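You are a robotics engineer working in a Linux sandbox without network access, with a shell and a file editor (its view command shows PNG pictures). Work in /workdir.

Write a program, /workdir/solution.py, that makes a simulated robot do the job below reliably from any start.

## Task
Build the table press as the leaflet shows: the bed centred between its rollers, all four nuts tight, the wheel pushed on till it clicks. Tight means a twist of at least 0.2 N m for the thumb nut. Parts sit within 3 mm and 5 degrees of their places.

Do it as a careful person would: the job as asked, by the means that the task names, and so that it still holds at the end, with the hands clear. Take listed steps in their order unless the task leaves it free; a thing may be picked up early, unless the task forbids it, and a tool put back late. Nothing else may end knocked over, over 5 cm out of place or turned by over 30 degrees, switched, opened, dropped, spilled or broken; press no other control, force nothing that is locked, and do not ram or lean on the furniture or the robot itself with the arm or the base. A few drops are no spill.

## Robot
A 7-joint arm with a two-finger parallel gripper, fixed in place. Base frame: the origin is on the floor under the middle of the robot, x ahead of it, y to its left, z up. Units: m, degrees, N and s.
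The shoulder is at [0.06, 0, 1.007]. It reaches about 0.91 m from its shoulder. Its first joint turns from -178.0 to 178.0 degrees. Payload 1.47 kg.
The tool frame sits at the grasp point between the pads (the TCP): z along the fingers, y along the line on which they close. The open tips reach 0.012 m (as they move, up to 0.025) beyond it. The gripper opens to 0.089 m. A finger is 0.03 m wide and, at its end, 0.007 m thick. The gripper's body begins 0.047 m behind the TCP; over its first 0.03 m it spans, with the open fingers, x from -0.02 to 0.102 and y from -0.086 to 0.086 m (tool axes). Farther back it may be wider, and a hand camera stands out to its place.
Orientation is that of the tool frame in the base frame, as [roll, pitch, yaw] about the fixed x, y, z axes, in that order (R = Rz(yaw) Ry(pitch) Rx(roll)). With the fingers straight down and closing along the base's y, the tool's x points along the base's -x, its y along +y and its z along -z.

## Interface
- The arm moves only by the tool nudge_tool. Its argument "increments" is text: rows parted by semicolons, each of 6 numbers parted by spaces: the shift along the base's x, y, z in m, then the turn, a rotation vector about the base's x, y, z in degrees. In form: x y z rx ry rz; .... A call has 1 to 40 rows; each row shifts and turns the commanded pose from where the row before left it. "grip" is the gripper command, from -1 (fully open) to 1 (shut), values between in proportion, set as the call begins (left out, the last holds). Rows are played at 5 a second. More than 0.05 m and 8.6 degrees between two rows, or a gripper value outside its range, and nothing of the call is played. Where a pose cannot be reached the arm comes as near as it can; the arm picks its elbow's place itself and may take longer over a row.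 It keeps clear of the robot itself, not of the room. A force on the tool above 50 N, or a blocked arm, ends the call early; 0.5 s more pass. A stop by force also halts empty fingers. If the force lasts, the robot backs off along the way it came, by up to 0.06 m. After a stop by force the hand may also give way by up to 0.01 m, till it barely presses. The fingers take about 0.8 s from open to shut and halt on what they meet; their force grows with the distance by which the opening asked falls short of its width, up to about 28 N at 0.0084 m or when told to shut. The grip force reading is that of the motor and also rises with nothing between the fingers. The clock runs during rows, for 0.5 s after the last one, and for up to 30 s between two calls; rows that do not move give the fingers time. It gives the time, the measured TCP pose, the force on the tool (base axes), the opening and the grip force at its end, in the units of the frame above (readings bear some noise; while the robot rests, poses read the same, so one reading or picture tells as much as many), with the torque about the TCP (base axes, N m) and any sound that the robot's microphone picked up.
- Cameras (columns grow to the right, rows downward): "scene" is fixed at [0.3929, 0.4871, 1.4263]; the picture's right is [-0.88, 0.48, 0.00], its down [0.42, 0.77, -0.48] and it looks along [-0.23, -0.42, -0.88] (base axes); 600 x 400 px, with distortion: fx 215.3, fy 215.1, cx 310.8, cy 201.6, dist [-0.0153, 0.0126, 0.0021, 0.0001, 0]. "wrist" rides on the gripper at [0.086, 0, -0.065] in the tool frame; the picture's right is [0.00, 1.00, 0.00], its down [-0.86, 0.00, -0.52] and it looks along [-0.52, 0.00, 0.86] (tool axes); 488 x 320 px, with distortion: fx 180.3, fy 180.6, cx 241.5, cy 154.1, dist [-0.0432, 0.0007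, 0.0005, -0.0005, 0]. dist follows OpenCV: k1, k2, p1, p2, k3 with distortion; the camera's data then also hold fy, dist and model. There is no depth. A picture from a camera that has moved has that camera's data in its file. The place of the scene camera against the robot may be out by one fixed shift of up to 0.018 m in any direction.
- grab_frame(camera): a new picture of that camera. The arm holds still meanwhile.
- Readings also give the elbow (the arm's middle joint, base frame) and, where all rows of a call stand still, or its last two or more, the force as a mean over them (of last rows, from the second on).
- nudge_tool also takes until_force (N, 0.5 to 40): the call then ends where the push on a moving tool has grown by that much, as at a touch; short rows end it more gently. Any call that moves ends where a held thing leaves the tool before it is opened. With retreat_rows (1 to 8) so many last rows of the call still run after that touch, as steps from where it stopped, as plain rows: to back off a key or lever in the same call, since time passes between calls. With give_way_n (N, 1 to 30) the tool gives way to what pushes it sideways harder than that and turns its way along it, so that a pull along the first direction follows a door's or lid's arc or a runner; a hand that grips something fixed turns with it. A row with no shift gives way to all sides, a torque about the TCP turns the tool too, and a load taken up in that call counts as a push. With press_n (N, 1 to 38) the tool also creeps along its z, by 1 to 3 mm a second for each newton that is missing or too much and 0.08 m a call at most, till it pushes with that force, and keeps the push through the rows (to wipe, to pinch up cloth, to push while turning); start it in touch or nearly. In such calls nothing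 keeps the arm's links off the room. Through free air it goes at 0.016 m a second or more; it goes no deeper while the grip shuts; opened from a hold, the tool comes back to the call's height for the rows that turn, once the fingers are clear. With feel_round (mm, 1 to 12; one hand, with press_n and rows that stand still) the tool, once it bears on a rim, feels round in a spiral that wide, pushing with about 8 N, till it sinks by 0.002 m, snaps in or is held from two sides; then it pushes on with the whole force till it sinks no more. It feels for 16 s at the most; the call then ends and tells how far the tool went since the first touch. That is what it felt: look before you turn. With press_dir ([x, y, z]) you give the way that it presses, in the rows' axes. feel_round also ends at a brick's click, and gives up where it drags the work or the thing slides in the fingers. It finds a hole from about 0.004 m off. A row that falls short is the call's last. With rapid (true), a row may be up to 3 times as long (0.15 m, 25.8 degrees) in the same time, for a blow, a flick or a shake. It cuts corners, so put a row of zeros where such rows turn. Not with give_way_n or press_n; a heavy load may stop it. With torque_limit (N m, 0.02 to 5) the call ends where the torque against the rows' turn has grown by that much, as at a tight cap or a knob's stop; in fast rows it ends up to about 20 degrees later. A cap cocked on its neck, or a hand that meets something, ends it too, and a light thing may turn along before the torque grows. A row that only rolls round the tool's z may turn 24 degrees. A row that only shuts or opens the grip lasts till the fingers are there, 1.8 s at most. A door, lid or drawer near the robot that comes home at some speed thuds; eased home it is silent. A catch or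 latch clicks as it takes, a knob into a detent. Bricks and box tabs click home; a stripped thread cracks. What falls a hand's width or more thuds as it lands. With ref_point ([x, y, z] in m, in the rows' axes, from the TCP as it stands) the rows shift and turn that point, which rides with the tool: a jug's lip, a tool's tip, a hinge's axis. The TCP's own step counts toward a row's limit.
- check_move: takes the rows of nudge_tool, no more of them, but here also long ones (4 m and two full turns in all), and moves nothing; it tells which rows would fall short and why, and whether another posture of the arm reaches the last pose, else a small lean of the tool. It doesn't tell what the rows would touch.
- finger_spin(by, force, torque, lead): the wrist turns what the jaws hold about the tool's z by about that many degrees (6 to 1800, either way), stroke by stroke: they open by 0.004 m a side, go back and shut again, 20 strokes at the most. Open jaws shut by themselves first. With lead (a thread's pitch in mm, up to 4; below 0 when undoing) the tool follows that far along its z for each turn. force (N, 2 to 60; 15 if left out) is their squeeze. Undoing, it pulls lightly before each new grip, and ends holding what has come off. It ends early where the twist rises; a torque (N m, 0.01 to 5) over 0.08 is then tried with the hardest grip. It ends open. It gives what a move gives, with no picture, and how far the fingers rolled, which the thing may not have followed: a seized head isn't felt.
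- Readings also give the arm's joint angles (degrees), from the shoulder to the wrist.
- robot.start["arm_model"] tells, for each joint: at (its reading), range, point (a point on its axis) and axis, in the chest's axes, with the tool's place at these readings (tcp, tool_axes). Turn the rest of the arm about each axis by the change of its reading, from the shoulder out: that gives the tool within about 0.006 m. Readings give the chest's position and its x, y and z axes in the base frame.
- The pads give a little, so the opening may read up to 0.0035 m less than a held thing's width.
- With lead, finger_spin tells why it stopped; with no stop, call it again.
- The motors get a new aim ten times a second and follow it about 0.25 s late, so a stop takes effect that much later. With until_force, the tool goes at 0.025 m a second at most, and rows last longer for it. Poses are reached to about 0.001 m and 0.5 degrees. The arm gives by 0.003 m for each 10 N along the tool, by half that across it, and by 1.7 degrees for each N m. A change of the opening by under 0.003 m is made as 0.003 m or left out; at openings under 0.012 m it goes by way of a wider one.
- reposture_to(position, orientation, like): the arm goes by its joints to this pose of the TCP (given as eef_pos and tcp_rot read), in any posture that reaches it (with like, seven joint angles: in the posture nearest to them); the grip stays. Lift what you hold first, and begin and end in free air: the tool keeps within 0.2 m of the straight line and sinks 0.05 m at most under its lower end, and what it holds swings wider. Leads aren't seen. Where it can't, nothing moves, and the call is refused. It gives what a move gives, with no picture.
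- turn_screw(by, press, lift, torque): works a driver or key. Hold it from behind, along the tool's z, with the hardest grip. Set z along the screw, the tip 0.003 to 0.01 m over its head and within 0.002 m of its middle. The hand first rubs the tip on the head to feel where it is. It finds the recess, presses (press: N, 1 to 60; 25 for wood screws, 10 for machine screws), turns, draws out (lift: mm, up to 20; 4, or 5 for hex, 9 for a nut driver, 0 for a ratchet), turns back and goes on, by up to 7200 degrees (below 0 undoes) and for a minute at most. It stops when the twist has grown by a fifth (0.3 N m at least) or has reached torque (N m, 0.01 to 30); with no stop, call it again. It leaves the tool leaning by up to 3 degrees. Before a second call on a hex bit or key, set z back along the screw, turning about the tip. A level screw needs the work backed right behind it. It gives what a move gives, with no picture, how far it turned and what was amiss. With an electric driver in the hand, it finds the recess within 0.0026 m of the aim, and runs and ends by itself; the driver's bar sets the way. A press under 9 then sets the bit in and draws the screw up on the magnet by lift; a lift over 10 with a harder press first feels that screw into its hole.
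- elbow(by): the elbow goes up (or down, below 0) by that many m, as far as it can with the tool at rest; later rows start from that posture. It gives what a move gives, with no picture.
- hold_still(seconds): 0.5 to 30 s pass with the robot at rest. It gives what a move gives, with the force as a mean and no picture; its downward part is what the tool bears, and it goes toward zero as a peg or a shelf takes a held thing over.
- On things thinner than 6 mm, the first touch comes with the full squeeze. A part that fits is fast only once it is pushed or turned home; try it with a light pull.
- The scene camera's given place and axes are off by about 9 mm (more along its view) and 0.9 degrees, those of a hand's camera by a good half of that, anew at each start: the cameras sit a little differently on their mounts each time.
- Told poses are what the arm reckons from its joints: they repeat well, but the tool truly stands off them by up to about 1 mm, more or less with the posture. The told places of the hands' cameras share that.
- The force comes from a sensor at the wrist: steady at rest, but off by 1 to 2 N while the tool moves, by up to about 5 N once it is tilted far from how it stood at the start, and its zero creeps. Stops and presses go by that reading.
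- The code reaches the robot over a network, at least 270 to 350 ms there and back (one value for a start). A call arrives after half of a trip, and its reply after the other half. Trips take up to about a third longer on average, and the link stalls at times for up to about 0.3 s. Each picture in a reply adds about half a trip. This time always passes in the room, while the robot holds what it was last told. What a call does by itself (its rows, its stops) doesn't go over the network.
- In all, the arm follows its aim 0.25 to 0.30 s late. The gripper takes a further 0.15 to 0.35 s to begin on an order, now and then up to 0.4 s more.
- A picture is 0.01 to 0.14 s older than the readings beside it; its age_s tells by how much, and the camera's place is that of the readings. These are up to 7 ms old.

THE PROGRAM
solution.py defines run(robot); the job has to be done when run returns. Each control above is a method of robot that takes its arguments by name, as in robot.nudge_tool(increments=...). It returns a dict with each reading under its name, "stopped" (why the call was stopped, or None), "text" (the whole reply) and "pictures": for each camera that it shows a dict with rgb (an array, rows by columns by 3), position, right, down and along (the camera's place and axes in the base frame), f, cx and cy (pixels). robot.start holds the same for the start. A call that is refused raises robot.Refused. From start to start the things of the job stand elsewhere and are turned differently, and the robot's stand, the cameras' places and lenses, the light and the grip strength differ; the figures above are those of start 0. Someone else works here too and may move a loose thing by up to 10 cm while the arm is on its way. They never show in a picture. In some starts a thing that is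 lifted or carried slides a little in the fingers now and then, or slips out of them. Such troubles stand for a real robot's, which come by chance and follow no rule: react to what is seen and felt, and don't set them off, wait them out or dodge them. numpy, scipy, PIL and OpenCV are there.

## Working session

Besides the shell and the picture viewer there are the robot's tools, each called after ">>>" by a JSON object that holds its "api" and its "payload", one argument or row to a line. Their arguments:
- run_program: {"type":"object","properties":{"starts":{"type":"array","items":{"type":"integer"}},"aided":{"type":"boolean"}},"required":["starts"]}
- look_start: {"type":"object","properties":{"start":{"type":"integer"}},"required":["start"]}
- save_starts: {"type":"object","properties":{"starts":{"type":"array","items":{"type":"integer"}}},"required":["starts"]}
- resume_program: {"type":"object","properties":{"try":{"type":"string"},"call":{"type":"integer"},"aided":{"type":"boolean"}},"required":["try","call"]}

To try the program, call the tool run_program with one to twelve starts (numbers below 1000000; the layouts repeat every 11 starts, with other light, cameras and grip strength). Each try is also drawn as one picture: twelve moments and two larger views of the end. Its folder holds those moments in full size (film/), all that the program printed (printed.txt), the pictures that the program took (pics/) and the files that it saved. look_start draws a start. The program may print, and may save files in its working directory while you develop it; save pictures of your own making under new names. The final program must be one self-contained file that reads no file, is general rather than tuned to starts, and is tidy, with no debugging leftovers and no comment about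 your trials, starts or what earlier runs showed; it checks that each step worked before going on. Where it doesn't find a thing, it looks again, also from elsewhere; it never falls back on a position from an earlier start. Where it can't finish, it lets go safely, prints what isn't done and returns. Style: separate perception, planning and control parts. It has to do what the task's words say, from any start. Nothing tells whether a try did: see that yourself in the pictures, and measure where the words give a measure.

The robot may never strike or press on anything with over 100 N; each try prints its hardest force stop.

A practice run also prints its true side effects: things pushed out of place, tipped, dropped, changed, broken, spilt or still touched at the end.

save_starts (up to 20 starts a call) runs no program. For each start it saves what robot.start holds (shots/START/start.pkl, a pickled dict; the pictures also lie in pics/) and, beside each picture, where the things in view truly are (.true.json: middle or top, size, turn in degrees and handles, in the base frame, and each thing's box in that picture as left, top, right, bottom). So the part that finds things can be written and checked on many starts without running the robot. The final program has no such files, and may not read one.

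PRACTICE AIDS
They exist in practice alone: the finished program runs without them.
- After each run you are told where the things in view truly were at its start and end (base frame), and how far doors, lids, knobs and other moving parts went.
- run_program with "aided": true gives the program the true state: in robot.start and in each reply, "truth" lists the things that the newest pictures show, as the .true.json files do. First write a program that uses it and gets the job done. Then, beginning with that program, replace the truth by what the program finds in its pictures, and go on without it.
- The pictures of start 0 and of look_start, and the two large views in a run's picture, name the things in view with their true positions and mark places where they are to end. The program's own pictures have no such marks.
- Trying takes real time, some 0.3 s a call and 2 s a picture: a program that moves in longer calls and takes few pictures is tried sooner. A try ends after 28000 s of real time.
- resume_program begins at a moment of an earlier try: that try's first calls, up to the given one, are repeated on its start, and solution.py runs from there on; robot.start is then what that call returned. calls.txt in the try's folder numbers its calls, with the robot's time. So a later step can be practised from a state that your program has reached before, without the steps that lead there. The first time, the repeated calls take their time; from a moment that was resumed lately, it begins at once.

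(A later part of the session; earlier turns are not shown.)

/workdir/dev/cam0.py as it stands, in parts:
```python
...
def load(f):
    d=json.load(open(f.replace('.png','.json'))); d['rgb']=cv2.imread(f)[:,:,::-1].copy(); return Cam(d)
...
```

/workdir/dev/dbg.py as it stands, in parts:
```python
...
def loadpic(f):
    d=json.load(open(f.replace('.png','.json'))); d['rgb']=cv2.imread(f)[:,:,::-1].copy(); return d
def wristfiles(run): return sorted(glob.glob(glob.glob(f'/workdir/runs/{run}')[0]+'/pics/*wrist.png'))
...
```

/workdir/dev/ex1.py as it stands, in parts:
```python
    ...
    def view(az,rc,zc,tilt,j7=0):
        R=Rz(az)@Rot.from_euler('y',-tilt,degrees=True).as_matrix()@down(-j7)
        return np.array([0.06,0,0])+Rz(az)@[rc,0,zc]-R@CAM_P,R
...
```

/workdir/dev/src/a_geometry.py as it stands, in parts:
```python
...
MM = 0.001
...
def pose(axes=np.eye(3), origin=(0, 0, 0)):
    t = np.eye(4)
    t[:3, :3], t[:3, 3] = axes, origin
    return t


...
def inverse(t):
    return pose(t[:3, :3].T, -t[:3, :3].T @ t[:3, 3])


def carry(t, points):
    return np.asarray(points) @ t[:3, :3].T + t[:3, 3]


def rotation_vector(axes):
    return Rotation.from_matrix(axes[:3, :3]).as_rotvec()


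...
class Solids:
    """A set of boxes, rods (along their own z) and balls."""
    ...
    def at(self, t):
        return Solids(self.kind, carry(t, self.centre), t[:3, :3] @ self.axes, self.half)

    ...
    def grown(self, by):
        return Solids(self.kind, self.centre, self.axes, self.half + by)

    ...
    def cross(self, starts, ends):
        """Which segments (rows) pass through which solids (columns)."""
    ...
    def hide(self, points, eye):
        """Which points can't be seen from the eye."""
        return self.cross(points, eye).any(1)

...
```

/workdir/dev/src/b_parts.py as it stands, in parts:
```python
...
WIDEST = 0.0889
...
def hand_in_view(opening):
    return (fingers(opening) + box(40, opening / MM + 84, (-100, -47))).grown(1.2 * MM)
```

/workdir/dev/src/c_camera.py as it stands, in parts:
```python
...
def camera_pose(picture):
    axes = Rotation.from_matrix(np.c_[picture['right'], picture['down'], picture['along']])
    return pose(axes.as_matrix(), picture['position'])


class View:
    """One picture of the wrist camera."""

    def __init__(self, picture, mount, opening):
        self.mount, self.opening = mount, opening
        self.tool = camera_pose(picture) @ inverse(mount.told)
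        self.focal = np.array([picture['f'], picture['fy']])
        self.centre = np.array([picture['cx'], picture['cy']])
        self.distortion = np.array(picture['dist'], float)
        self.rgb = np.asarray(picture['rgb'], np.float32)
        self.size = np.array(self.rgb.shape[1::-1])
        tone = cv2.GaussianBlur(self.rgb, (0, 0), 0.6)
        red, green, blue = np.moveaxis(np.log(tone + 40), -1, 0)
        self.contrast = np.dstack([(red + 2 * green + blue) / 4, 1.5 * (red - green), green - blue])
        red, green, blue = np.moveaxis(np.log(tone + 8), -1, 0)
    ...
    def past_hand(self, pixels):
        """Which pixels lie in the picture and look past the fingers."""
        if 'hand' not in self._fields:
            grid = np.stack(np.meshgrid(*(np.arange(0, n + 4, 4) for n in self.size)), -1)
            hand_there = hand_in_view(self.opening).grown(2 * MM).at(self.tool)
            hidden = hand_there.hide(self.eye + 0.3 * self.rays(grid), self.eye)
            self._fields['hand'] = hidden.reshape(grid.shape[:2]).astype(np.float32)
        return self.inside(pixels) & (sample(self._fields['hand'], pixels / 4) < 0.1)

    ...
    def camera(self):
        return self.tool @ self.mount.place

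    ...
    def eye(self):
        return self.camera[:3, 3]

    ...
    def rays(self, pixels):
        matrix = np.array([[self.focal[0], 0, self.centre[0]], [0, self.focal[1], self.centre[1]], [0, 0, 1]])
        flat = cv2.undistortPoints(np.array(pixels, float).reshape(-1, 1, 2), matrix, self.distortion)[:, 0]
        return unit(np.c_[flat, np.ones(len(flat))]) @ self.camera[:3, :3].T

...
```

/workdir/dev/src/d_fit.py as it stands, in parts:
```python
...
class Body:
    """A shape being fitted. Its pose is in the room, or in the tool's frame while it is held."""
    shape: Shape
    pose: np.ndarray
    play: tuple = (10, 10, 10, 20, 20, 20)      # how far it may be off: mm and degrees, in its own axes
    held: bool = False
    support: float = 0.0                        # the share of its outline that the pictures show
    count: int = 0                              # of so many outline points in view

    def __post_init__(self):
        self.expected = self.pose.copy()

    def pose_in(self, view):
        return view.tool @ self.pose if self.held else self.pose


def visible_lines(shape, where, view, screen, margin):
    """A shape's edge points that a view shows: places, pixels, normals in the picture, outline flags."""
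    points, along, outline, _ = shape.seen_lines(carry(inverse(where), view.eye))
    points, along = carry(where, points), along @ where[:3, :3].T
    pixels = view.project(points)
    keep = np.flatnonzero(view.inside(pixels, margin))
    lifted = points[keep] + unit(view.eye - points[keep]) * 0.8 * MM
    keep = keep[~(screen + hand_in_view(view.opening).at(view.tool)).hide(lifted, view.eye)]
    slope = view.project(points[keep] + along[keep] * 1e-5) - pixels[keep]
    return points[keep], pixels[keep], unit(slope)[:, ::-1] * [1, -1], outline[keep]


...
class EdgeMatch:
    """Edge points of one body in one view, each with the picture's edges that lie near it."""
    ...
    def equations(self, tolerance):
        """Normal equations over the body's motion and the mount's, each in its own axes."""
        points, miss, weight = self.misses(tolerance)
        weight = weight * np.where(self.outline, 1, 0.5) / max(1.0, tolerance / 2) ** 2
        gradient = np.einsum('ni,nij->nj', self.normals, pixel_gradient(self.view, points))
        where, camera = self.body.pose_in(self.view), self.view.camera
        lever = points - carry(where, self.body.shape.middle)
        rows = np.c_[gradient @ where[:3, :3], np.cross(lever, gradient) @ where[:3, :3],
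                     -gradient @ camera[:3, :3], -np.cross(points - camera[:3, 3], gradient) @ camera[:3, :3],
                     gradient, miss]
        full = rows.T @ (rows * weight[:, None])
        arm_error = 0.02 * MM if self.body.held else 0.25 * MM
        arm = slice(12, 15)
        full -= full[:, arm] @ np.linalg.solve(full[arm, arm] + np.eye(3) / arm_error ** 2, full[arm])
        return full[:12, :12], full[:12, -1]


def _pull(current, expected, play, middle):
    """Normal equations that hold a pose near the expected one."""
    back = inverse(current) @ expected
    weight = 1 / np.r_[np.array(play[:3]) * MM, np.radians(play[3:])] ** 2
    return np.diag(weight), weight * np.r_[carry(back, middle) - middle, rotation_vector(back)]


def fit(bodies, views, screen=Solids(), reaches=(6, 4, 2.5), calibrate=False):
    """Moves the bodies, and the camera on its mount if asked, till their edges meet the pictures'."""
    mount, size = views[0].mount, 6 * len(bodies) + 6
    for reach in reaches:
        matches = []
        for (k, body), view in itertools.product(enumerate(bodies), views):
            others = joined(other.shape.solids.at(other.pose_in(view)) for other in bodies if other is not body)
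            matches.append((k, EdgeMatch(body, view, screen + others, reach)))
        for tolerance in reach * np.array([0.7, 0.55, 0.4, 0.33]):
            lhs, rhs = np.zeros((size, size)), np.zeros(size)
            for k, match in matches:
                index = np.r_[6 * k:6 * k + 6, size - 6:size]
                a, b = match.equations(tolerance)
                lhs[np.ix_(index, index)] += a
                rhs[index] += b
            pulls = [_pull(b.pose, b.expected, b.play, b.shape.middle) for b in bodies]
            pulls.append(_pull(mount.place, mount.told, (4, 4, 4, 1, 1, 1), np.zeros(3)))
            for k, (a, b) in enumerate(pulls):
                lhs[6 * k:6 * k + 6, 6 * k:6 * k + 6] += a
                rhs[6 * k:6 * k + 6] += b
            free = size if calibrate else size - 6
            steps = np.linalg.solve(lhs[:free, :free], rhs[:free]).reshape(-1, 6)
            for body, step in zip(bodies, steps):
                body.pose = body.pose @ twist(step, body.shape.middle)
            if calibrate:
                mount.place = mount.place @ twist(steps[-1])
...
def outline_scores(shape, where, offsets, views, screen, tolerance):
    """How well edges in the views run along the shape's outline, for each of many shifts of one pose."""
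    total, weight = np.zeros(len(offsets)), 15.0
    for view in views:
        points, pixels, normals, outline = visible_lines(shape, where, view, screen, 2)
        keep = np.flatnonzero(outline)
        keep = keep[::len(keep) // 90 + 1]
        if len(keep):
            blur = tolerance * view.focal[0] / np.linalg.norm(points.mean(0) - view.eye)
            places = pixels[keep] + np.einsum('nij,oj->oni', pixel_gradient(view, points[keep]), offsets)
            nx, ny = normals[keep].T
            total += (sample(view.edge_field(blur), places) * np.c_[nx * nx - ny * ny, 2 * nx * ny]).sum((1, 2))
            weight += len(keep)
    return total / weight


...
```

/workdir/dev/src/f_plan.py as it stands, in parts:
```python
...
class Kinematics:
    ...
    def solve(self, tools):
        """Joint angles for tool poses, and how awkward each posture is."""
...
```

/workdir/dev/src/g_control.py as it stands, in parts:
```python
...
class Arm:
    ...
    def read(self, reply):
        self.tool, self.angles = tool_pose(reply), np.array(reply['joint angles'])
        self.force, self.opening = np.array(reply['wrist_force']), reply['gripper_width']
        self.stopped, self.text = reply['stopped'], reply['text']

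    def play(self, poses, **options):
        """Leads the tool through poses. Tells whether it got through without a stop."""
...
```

```bash
cd /workdir/dev; for f in env.py dbg.py t4.py t6.py t7.py ex2.py; do echo "### $f"; cat $f; done; cat ../runs/009_start0/truth.json | head -c 2500
```

```text
### env.py
import glob,os
os.environ.setdefault('OMP_NUM_THREADS','1'); os.environ.setdefault('OPENBLAS_NUM_THREADS','1')
for f in sorted(glob.glob('/workdir/dev/src/*.py'))+['/workdir/dev/dbg.py']: exec(compile(open(f).read(),f,'exec'))
cv2.setNumThreads(1)
NAMES={'press base':BASE,'side frame':FRAME,'bare roller':BARE_ROLLER,'felted roller':FELTED_ROLLER,'press bed':BED,'bearing block':BLOCK,'bridge bar':BAR,'thumb nut':NUT,'star wheel':WHEEL,'roller board':BOARD,'frame board':BOARD,'press leaflet':LEAFLET}
def survey_set(s):
    m=Mount(told_mount(startof(s))); V=[View(loadpic(f),m,WIDEST) for f in wristfiles(f'009_start{s}')]
    return m,V,[t for t in json.load(open(f'/workdir/runs/009_start{s}/truth.json')) if t['name'] in NAMES]
PARTS={p.name:p for p in NAMES.values()}
def room_of(s):
    m,V,th=survey_set(s); m.place,m.neutral,bench,L=pickle.load(open(f'/workdir/dev/room{s}.pkl','rb'))
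    K=Room(V[1:10]); K.things=[Thing(PARTS[n],T) for n,T in L]; return m,V,th,K
### dbg.py
import glob,json,sys,os,time,pickle
np.set_printoptions(precision=4,suppress=True,linewidth=170)
def loadpic(f):
    d=json.load(open(f.replace('.png','.json'))); d['rgb']=cv2.imread(f)[:,:,::-1].copy(); return d
def wristfiles(run): return sorted(glob.glob(glob.glob(f'/workdir/runs/{run}')[0]+'/pics/*wrist.png'))
def startof(s): return pickle.load(open(f'/workdir/shots/{s%11}/start.pkl','rb'))
def told_mount(start):
    return inverse(pose(Rotation.from_euler('xyz',start['tcp_rot'],degrees=True).as_matrix(),start['eef_pos']))@camera_pose(start['pictures']['wrist'])
def overlay(view,items,size=400,focus=None,label=''):
    pts=[]
    for shape,T in items:
        p=shape.seen_lines(carry(inverse(T),view.eye))[0]; pts.append(view.project(carry(T,p)))
    u=pts[0] if focus is None else focus; u=u[view.inside(u,0)]
    if len(u)==0: u=np.array([[0,0],[487,319.]])
    c=(u.min(0)+u.max(0))/2; w=(u.max(0)-u.min(0)).max()*1.15+12; s=size/w
    M=np.array([[s,0,size/2-s*c[0]],[0,s,size/2-s*c[1]]])
    im=cv2.warpAffine((255*(view.rgb/255)**0.7).astype(np.uint8)[:,:,::-1],M,(size,size),flags=cv2.INTER_CUBIC)
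    for k,u in enumerate(pts):
        for q in u@M[:,:2].T+M[:,2]:
            if np.abs(q).max()<2000: cv2.circle(im,(int(q[0]*8),int(q[1]*8)),8,[(255,0,255),(255,255,0),(0,255,255)][min(k,2)],-1,cv2.LINE_AA,3)
    cv2.putText(im,label,(4,16),0,0.5,(0,255,255),1); return im
def sheet(ims,name='a',cols=4):
    ims=list(ims)
    while len(ims)%cols: ims.append(ims[0]*0)
    cv2.imwrite(f'/workdir/pics/{name}.png',np.vstack([np.hstack(ims[i:i+cols]) for i in range(0,len(ims),cols)]))
### t4.py
exec(open('/workdir/dev/env.py').read())
for s in map(int,sys.argv[1:]):
    m,V,th=survey_set(s); V=V[1:10]; m.balance(V); t0=time.time()
    K=Room(V); c=np.array([0.4,0.4]); line=[]
    for parts,n in (([LEAFLET],1),([BASE],1),([BOARD],2),([BED],1),([FRAME],2),([WHEEL],1),([FELTED_ROLLER],1),([BARE_ROLLER],1),([BAR],2),([NUT,BLOCK],6)):
        t1=time.time(); f=find(parts,n,V,c,0.6,K)
        if parts[0] is BASE and f:
            b=Body(BASE.shape,pose(turn(Z,heading(f[0].pose[:3,0]))[:3,:3],[*f[0].pose[:2,3],0.74]),(10,10,0.3,0.3,0.3,5)); fit([b],V,reaches=(6,4,3),calibrate=True); f[0].pose=b.pose
        K.things+=f
        if len(f)<n: line.append(f'MISSING {parts[0].name} {n-len(f)}')
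        for x in f:
            t=min(th,key=lambda t:np.linalg.norm(np.array(t['centre'])-x.middle)+0.03*(NAMES[t['name']] is not x.part)); e=np.linalg.norm((np.array(t['centre'])-x.middle)[:2])*1e3
            bad=NAMES[t['name']] is not x.part or e>(35 if x.part is LEAFLET else 6)
            if x.part is BASE and abs(wrap(heading(x.pose[:3,0])-t['yaw']))>5: bad=True
            if bad or x.score<0.4: line.append('%s%s %.2f/%.0f'%('**' if bad else '',x.part.name,x.score,e))
    print(s,np.round(cv2.minAreaRect(K.edge)[0]+cv2.minAreaRect(K.edge)[1],2),'%.0fs'%(time.time()-t0),' | '.join(line))

    ims=[]
    for x in K.things:
        t=min(th,key=lambda t:np.linalg.norm(np.array(t['centre'])-x.middle)); e=np.linalg.norm((np.array(t['centre'])-x.middle)[:2])*1e3
        if e>6 and x.part is not LEAFLET:
            vs=views_of(x.middle,V,Solids(),2)+views_of(np.array(t['centre']),V,Solids(),2)
            ims+=[overlay(v,[(x.part.shape,x.pose)],300,focus=v.project(np.array([x.middle+d for d in 0.06*np.array([X,-X,Y,-Y])])),label=f'{s} {x.part.name}') for v in vs[:2]]
    pickle.dump(ims,open(f'/tmp/ims{s}.pkl','wb'))
    pickle.dump((m.place,m.neutral,K.edge,[(x.part.name,x.pose) for x in K.things]),open(f'room{s}.pkl','wb'))
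### t6.py
exec(open('/workdir/dev/env.py').read())
def arm_of(s):
    st=startof(s); return Kinematics(st['arm_model'],pose(np.transpose(st['chest axes']),st['chest position']),pose(Rotation.from_euler('xyz',st['tcp_rot'],degrees=True).as_matrix(),st['eef_pos']))
def at(x,y,z,yaw=0): return shift(x*MM,y*MM,z*MM)@turn(Z,yaw)
SEATS=[(FRAME,at(-66,0,13.7),0.125),(FRAME,at(66,0,13.7,180),0.125),(BARE_ROLLER,at(0,0,35.5),0.09),(BED,at(0,0,51.5),0.09),(FELTED_ROLLER,at(0,0,73.5),0.06)]+[(BLOCK,at(66*k,0,80.5),0.035) for k in SIDES]+[(BAR,at(66*k,0,104),0.035) for k in SIDES]+[(NUT,at(x,y,114),0.03) for x,y in STUDS]+[(WHEEL,at(80,0,73.5)@turn(Y,90),0.028)]
for s in map(int,sys.argv[1:]):
    m,V,th,K=room_of(s); arm=arm_of(s); B=K.all(BASE)[0].pose; done=[]; out=[]
    K.things=[x for x in K.things if x.part not in (BLOCK,NUT)]
    for t in th:
        if t['name']=='bearing block': K.things.append(Thing(BLOCK,shift(t['centre'])@turn(Z,t['yaw'])@turn(X,t['tilt'])@shift(0,0,-0.011)))
        if t['name']=='thumb nut': K.things.append(Thing(NUT,shift(t['centre'])@shift(0,0,-0.007)))
    for P,seat,travel in SEATS:
        c=[x for x in K.all(P) if x not in done]
        if not c: continue
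        x=c[0]; t0=time.time(); O=obstacles(K,x); way=B[:3,0] if P is WHEEL else Z
        tr=plan_transfer(arm,P,Station(equal_poses(P,x.pose),0.03*Z,O),Station(equal_poses(P,B@seat,Z if P is WHEEL else None),way*travel,O,True))
        tag=''
        if tr is None or tr.cost>6:
            tag=f'[direct {tr and round(tr.cost,1)} r={np.linalg.norm(x.middle[:2]-[0.06,0]):.2f} up={x.pose[2,:3].round(1)}]'
            t2,c2=plan_staging(arm,K,x,Station(equal_poses(P,B@seat,Z if P is WHEEL else None),way*travel,O,True)); tag+=f' staged {c2:.1f} at {t2 and t2.target[:2,3].round(2)}'
            if t2 and (tr is None or c2<tr.cost): tr=t2
        if tr is None: out.append(f'{P.name} NONE {tag}')
        elif tr.cost>3 or tag or P in (WHEEL,):
            q,a=arm.solve([tr.source@tr.grasp,tr.target@tr.grasp])
            out.append('%s c%.1f w%.0f %s lean %.0f/%.0f j7 %.0f/%.0f %.1fs'%(P.name.split()[-1][:5],tr.cost,tr.hold.width*1e3,(carry(tr.grasp,[0,0,tip_reach(tr.hold.width)])*1e3).round().astype(int),*[angle_of((T@tr.grasp)[:3,2],-Z) for T in (tr.source,tr.target)],*q[:,6],time.time()-t0)+tag)
        x.pose=B@seat; done.append(x)
    print(s,'\n   '.join(out))
### t7.py
exec(open('/workdir/dev/env.py').read())
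ims=[]
for s in range(11):
    m,V,th,K=room_of(s); im=np.dstack([K.bare*120]*3).astype(np.uint8)
    c=K.cells.reshape(-1,2)
    for x in K.things:
        for h in (0.744,0.755,0.763,0.78):
            k=x.solids.grown(0.002).contain(np.c_[c,np.full(len(c),h)]).reshape(K.bare.shape); im[k]=(0,140,200) if x.part is BOARD else (255,255,255) if x.part is not BLOCK else (0,0,255)
    p=((K.edge[:,0]-K.cells[0,0])/CELL).astype(np.int32); cv2.polylines(im,[p],True,(0,255,0))
    o=((np.array([0.06,0])-K.cells[0,0])/CELL).astype(int)
    for r in (0.4,0.6,0.725): cv2.circle(im,tuple(map(int,o)),int(r/CELL),(255,100,0))
    B=K.all(BASE)[0].pose; a,b=[tuple(map(int,(carry(B,q)[:2]-K.cells[0,0])/CELL)) for q in ([0,0,0],[0.13,0,0])]; cv2.arrowedLine(im,a,b,(255,0,255),2)
    ims.append(cv2.resize(im[190:,190:][::-1].copy(),None,fx=1.25,fy=1.25)); cv2.putText(ims[-1],str(s),(4,16),0,0.6,(0,255,255),1)
sheet(ims)
### ex2.py

def run(robot):
    import pickle
    A=Arm(robot); K=A.model; R=[]; rng=np.random.default_rng(1)
    c=np.array([0.499,0.431,0.93]); out=K.outward(c); T=shift(c)@tool_facing(out,0,0,60)
    A.repose(shift(0,0,0.06)@T); aim=shift(0,0,0.06)@T
    def step(goal,tag,n=0.02,**k):
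        nonlocal aim
        A.read(robot.nudge_tool(increments=rows_through([aim]+straight(aim,goal,n,7)),**k)); aim=goal
        R.append((tag,aim,A.tool,A.angles,robot.grab_frame(camera='wrist')['pictures']['wrist'],A.text))
    step(T,'first')
    for i in range(2): step(T,'zero')
    for d in (0.3,0.3,0.3,0.3,-0.3,-0.3,-0.3,-0.3): step(shift(d*MM,0,0)@aim,'x%.1f'%d)
    for d in (1,1,-1,-1): step(shift(0,d*MM,0)@aim,'y%.1f'%d)
    for d in (-5,-5,-5,-5): step(shift(0,0,d*MM)@aim,'z%.1f'%d,0.002,until_force=5)
    for d in (20,-20,20): step(shift(0,0,d*MM)@aim,'z%.1f'%d)
    for r in (120,158,60,0,-60,-120,60): step(shift(c)@tool_facing(out,0,0,r),'roll%d'%r) if r not in (-120,) else step(shift(c)@tool_facing(out,0,0,-100),'roll-100')
    pickle.dump((A.mount.told,R),open('r.pkl','wb'))
[{"name": "press base", "centre": [0.414, 0.412, 0.805], "size": [0.17, 0.15, 0.129], "yaw": -10.0, "tilt": 0, "foot_top_z": [0.74, 0.869]}, {"name": "side frame", "centre": [-0.025, 0.656, 0.785], "size": [0.027, 0.108, 0.09], "yaw": 106.0, "tilt": 0, "foot_top_z": [0.74, 0.83]}, {"name": "side frame", "centre": [0.191, 0.697, 0.793], "size": [0.027, 0.108, 0.09], "yaw": 138.0, "tilt": 0, "foot_top_z": [0.748, 0.838]}, {"name": "bare roller", "centre": [0.467, 0.104, 0.764], "size": [0.032, 0.032, 0.156], "yaw": 46.0, "tilt": 90, "foot_top_z": [0.748, 0.78]}, {"name": "felted roller", "centre": [0.523, 0.147, 0.764], "size": [0.032, 0.032, 0.176], "yaw": 46.0, "tilt": 90, "foot_top_z": [0.748, 0.78]}, {"name": "press bed", "centre": [0.211, 0.566, 0.772], "size": [0.112, 0.19, 0.024], "yaw": -45.0, "tilt": 0, "foot_top_z": [0.76, 0.784]}, {"name": "bearing block", "centre": [0.39, 0.186, 0.759], "size": [0.023, 0.022, 0.022], "yaw": 180.0, "tilt": 0, "foot_top_z": [0.748, 0.77]}, {"name":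 "bridge bar", "centre": [0.042, 0.528, 0.761], "size": [0.016, 0.108, 0.026], "yaw": 25.0, "tilt": 0, "foot_top_z": [0.748, 0.774]}, {"name": "bearing block", "centre": [0.684, 0.336, 0.751], "size": [0.023, 0.022, 0.022], "yaw": 110.0, "tilt": 0, "foot_top_z": [0.74, 0.762]}, {"name": "bridge bar", "centre": [0.335, 0.549, 0.761], "size": [0.016, 0.108, 0.026], "yaw": -45.0, "tilt": 0, "foot_top_z": [0.748, 0.774]}, {"name": "thumb nut", "centre": [0.603, 0.278, 0.755], "size": [0.027, 0.027, 0.015], "yaw": -44.0, "tilt": 0, "foot_top_z": [0.748, 0.763]}, {"name": "thumb nut", "centre": [0.551, 0.225, 0.755], "size": [0.027, 0.027, 0.015], "yaw": -44.0, "tilt": 0, "foot_top_z": [0.748, 0.763]}, {"name": "thumb nut", "centre": [0.592, 0.167, 0.755], "size": [0.027, 0.027, 0.015], "yaw": -44.0, "tilt": 0, "foot_top_z": [0.748, 0.763]}, {"name": "thumb nut", "centre": [0.642, 0.118, 0.755], "size": [0.027, 0.027, 0.015], "yaw": -44.0, "tilt": 0, "foot_top_z": [0.748, 0.763]}, {"name": "star wheel", "centre": [0.676, 0.203, 0.765], "size": [0.084, 0.084, 0.034], "yaw": -44.0, "tilt": 0, "foot_top_z": [0.748, 0.782]}, {"name": "roller board", "centre": [0.562, 0.172, 0.747], "size": [0.27, 0.31, 0.015], "yaw": -44.0, "tilt": 0, "foot_top_z": [0.74, 0.755]}, {"name": "frame board", "centre": [0.203, 0.575, 0.753], "size": [0.27, 0.31, 0.026], "yaw": -45.0, "tilt": 0, "foot_top_z": [0.74, 0.766]}, {"name": "press leaflet", "centre": [0.566, 0.635, 0.873], "size": [0.42, 0.193,
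```

```bash
cd /workdir/dev; python3 t7.py; ls ../runs; cat ../runs/012_start8/calls.txt | head -20
```

```text
002_start6
003_start6
004_start6
005_start6
006_start6
007_start6
008_start9
009_start0
009_start1
009_start10
009_start2
009_start3
009_start4
009_start5
009_start6
009_start7
009_start8
009_start9
010_start8
011_start8
012_start8
1 2.6 s reposture_to
2 4.1 s nudge_tool
3 4.4 s grab_frame
4 5.6 s nudge_tool
5 6.0 s grab_frame
6 7.2 s nudge_tool
7 7.5 s grab_frame
8 8.7 s nudge_tool
9 9.1 s grab_frame
10 10.3 s nudge_tool
11 10.6 s grab_frame
12 11.8 s nudge_tool
13 12.1 s grab_frame
14 13.4 s nudge_tool
15 13.7 s grab_frame
16 14.9 s nudge_tool
17 15.2 s grab_frame
18 16.5 s nudge_tool
19 16.8 s grab_frame
20 18.0 s nudge_tool
```

View /workdir/pics/a.png

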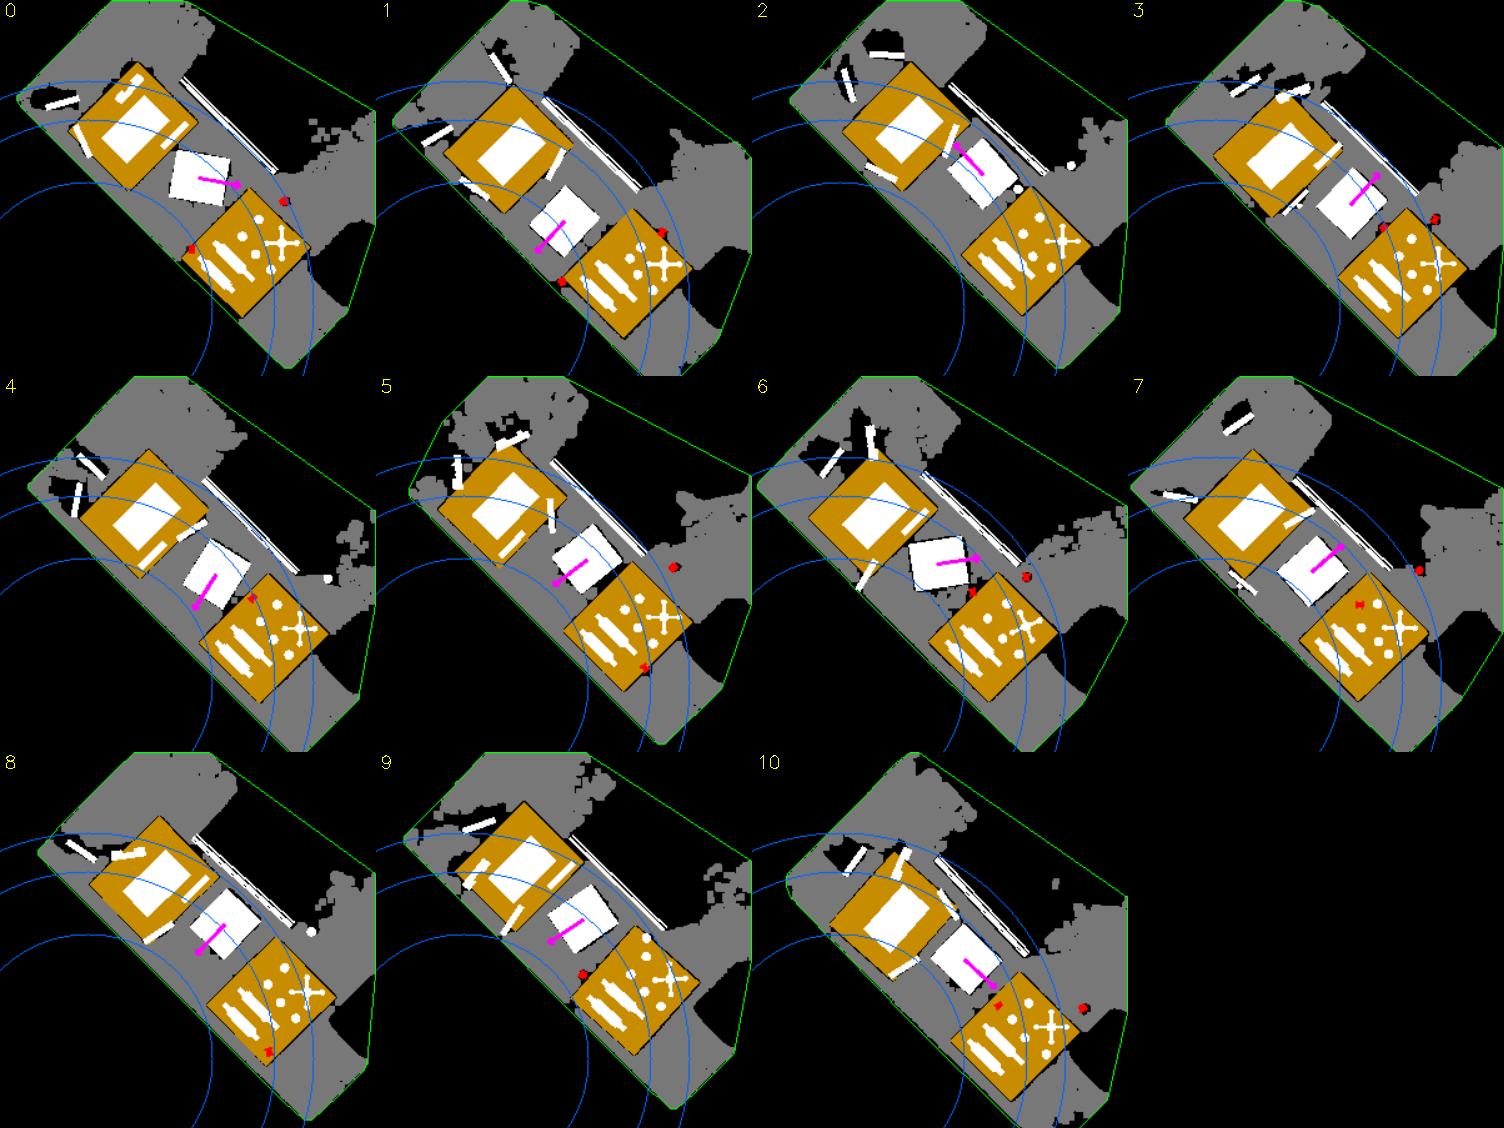

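View /workdir/start0/pics/000_scene.png

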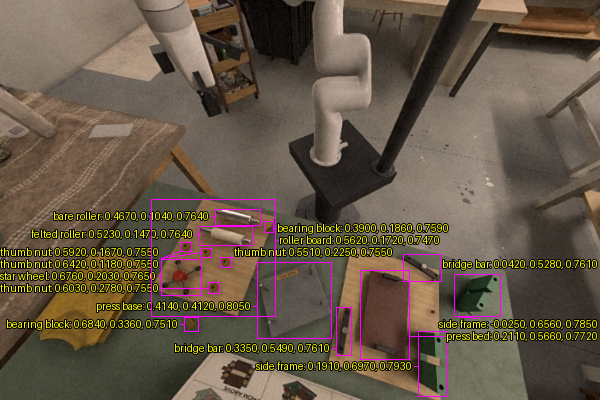

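```bash
cd /workdir/dev; python3 - <<'EOF'
import re
def sub(f,a,b,n=1):
    s=open(f).read(); assert s.count(a)>=1,(f,a); open(f,'w').write(s.replace(a,b) if n==0 else s.replace(a,b,n))
f='src/c_camera.py'
sub(f,'''    """One picture of the wrist camera."""

    def __init__(self, picture, mount, opening):
        self.mount, self.opening = mount, opening
        self.tool = camera_pose(picture) @ inverse(mount.told)
''','''    """One picture of the wrist camera, with the hand and its load as they stood."""

    def __init__(self, picture, mount, position, opening, load=Solids()):
        self.mount = mount
        self.tool = pose((camera_pose(picture) @ inverse(mount.told))[:3, :3], position)
        self.hand, self.load = hand_in_view(opening).at(self.tool), load.at(self.tool)
''')
sub(f,'''            hand_there = hand_in_view(self.opening).grown(2 * MM).at(self.tool)
            hidden = hand_there.hide(self.eye + 0.3 * self.rays(grid), self.eye)
''','''            hidden = (self.hand + self.load).grown(2 * MM).hide(self.eye + 0.3 * self.rays(grid), self.eye)
''')
f='src/d_fit.py'
sub(f,'''    play: tuple = (10, 10, 10, 20, 20, 20)      # how far it may be off: mm and degrees, in its own axes
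    held: bool = False
''','''    play: tuple = (10, 10, 10, 20, 20, 20)      # how far it may be off: mm and degrees, in those same axes
    held: bool = False
''')
sub(f,'''    def pose_in(self, view):
        return view.tool @ self.pose if self.held else self.pose
''','''    def pose_in(self, view):
        return view.tool @ self.pose if self.held else self.pose

    def pull(self):
        """Normal equations that hold it near the expected pose; what is held swivels about the fingertips."""
        pivot = carry(inverse(self.expected), 0.015 * Z) if self.held else self.shape.middle
        return pull_towards(self.pose, self.expected, self.play, self.shape.middle, pivot, self.expected[:3, :3])
''')
sub(f,'''(screen + hand_in_view(view.opening).at(view.tool)).hide''','''(screen + view.hand).hide''')
sub(f,'''        arm_error = 0.02 * MM if self.body.held else 0.25 * MM
        arm = slice(12, 15)
        full -= full[:, arm] @ np.linalg.solve(full[arm, arm] + np.eye(3) / arm_error ** 2, full[arm])
''','''        sight = carry(where, self.body.shape.middle) - camera[:3, 3]
        size_error = 0.3 * np.linalg.norm(sight) / (self.view.focal[0] * self.body.shape.radius)
        doubt = np.eye(3) * (0.02 * MM if self.body.held else 0.25 * MM) ** 2 + np.outer(sight, sight) * size_error ** 2
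        own = slice(12, 15)         # each view has an error of its own, from the arm and from blur
        full -= full[:, own] @ np.linalg.solve(full[own, own] + np.linalg.inv(doubt), full[own])
''')
sub(f,'''def _pull(current, expected, play, middle):
    """Normal equations that hold a pose near the expected one."""
    back = inverse(current) @ expected
    weight = 1 / np.r_[np.array(play[:3]) * MM, np.radians(play[3:])] ** 2
    return np.diag(weight), weight * np.r_[carry(back, middle) - middle, rotation_vector(back)]
''','''def pull_towards(current, expected, play, middle=np.zeros(3), pivot=np.zeros(3), axes=np.eye(3)):
    """Normal equations, over a motion about the middle, for a play that is given at a pivot and in other axes."""
    back = inverse(current) @ expected
    effect = np.block([[axes, -axes @ np.cross(np.eye(3), pivot - middle)], [np.zeros((3, 3)), axes]])
    weight = effect.T @ np.diag(1 / np.r_[np.array(play[:3]) * MM, np.radians(play[3:])] ** 2) @ effect
    return weight, weight @ np.r_[carry(back, middle) - middle, rotation_vector(back)]
''')
sub(f,'''            matches.append((k, EdgeMatch(body, view, screen + others, reach)))
''','''            matches.append((k, EdgeMatch(body, view, screen + others + (Solids() if body.held else view.load), reach)))
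''')
sub(f,'''            pulls = [_pull(b.pose, b.expected, b.play, b.shape.middle) for b in bodies]
            pulls.append(_pull(mount.place, mount.told, (4, 4, 4, 1, 1, 1), np.zeros(3)))
''','''            pulls = [body.pull() for body in bodies] + [pull_towards(mount.place, mount.told, (4, 4, 4, 1, 1, 1))]
''')
sub(f,"visible_lines(shape, where, view, screen, 2)","visible_lines(shape, where, view, screen + view.load, 2)")
sub('env.py',"V=[View(loadpic(f),m,WIDEST) for f in wristfiles(f'009_start{s}')]","V=[oldview(loadpic(f),m) for f in wristfiles(f'009_start{s}')]")
sub('env.py',"def survey_set","def oldview(p,m,w=WIDEST): return View(p,m,(camera_pose(p)@inverse(m.told))[:3,3],w)\ndef survey_set")
EOF
python3 -c "
import numpy as np
r=np.array([1,2,3.]);w=np.array([.3,-.2,.5]);print(np.cross(np.eye(3),r)@w,np.cross(r,w))"
python3 - <<'EOF'
import pickle,numpy as np
t,R=pickle.load(open('/workdir/runs/012_start8/r.pkl','rb'))
print(R[3][5]); print(R[16][5]); print({k:v for k,v in R[3][4].items() if k!='rgb'})
EOF
cat ../runs/012_start8/printed.txt | head; ls ../runs/012_start8
```

```text
[ 1.6  0.4 -0.8] [ 1.6  0.4 -0.8]
time: 8.7
eef_pos: [0.4994, 0.4307, 0.9302]
tcp_rot: [179.9, 0.1, 104.4]
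wrist_force: [0.1, -0.4, -0.2]
moment: [0.05, 0.01, 0.0]
gripper_width: 0.0889
gripper_force: 0.0
joint angles: [43.3, 30.2, 1.6, 81.9, -1.0, 67.9, -59.4]
elbow: [0.1989, 0.1328, 1.2339]
joints allow a turn about the tool's z of: [250.0, -130.0]
chest position: [0.0, -0.0001, 1.0071]
chest axes: [[1.0, 0.0, 0.0], [0.0, 1.0, 0.0], [0.0, 0.0, 1.0]]
time: 29.6
eef_pos: [0.4991, 0.431, 0.9199]
tcp_rot: [179.9, 0.1, 104.4]
wrist_force: [0.5, 0.1, 0.2]
moment: [-0.03, 0.05, 0.0]
gripper_width: 0.0889
gripper_force: 0.1
joint angles: [43.2, 30.6, 1.7, 83.0, -1.1, 66.4, -59.3]
elbow: [0.2009, 0.1342, 1.2331]
joints allow a turn about the tool's z of: [250.0, -130.0]
chest position: [0.0, -0.0001, 1.0071]
chest axes: [[1.0, 0.0, 0.0], [0.0, 1.0, 0.0], [0.0, 0.0, 1.0]]
{'position': array([0.4777, 0.5134, 0.9943]), 'right': array([0.9683, 0.25  , 0.0018]), 'down': array([ 0.2128, -0.8278,  0.5191]), 'along': array([ 0.1312, -0.5022, -0.8547]), 'f': 180.3, 'cx': 241.5, 'cy': 154.1, 'fy': 180.6, 'dist': array([-0.0432,  0.0007,  0.0005, -0.0005,  0.    ]), 'model': 'radial', 'age_s': 0.049}
calls.txt
film
film.png
pics
printed.txt
r.pkl
solution.py
```

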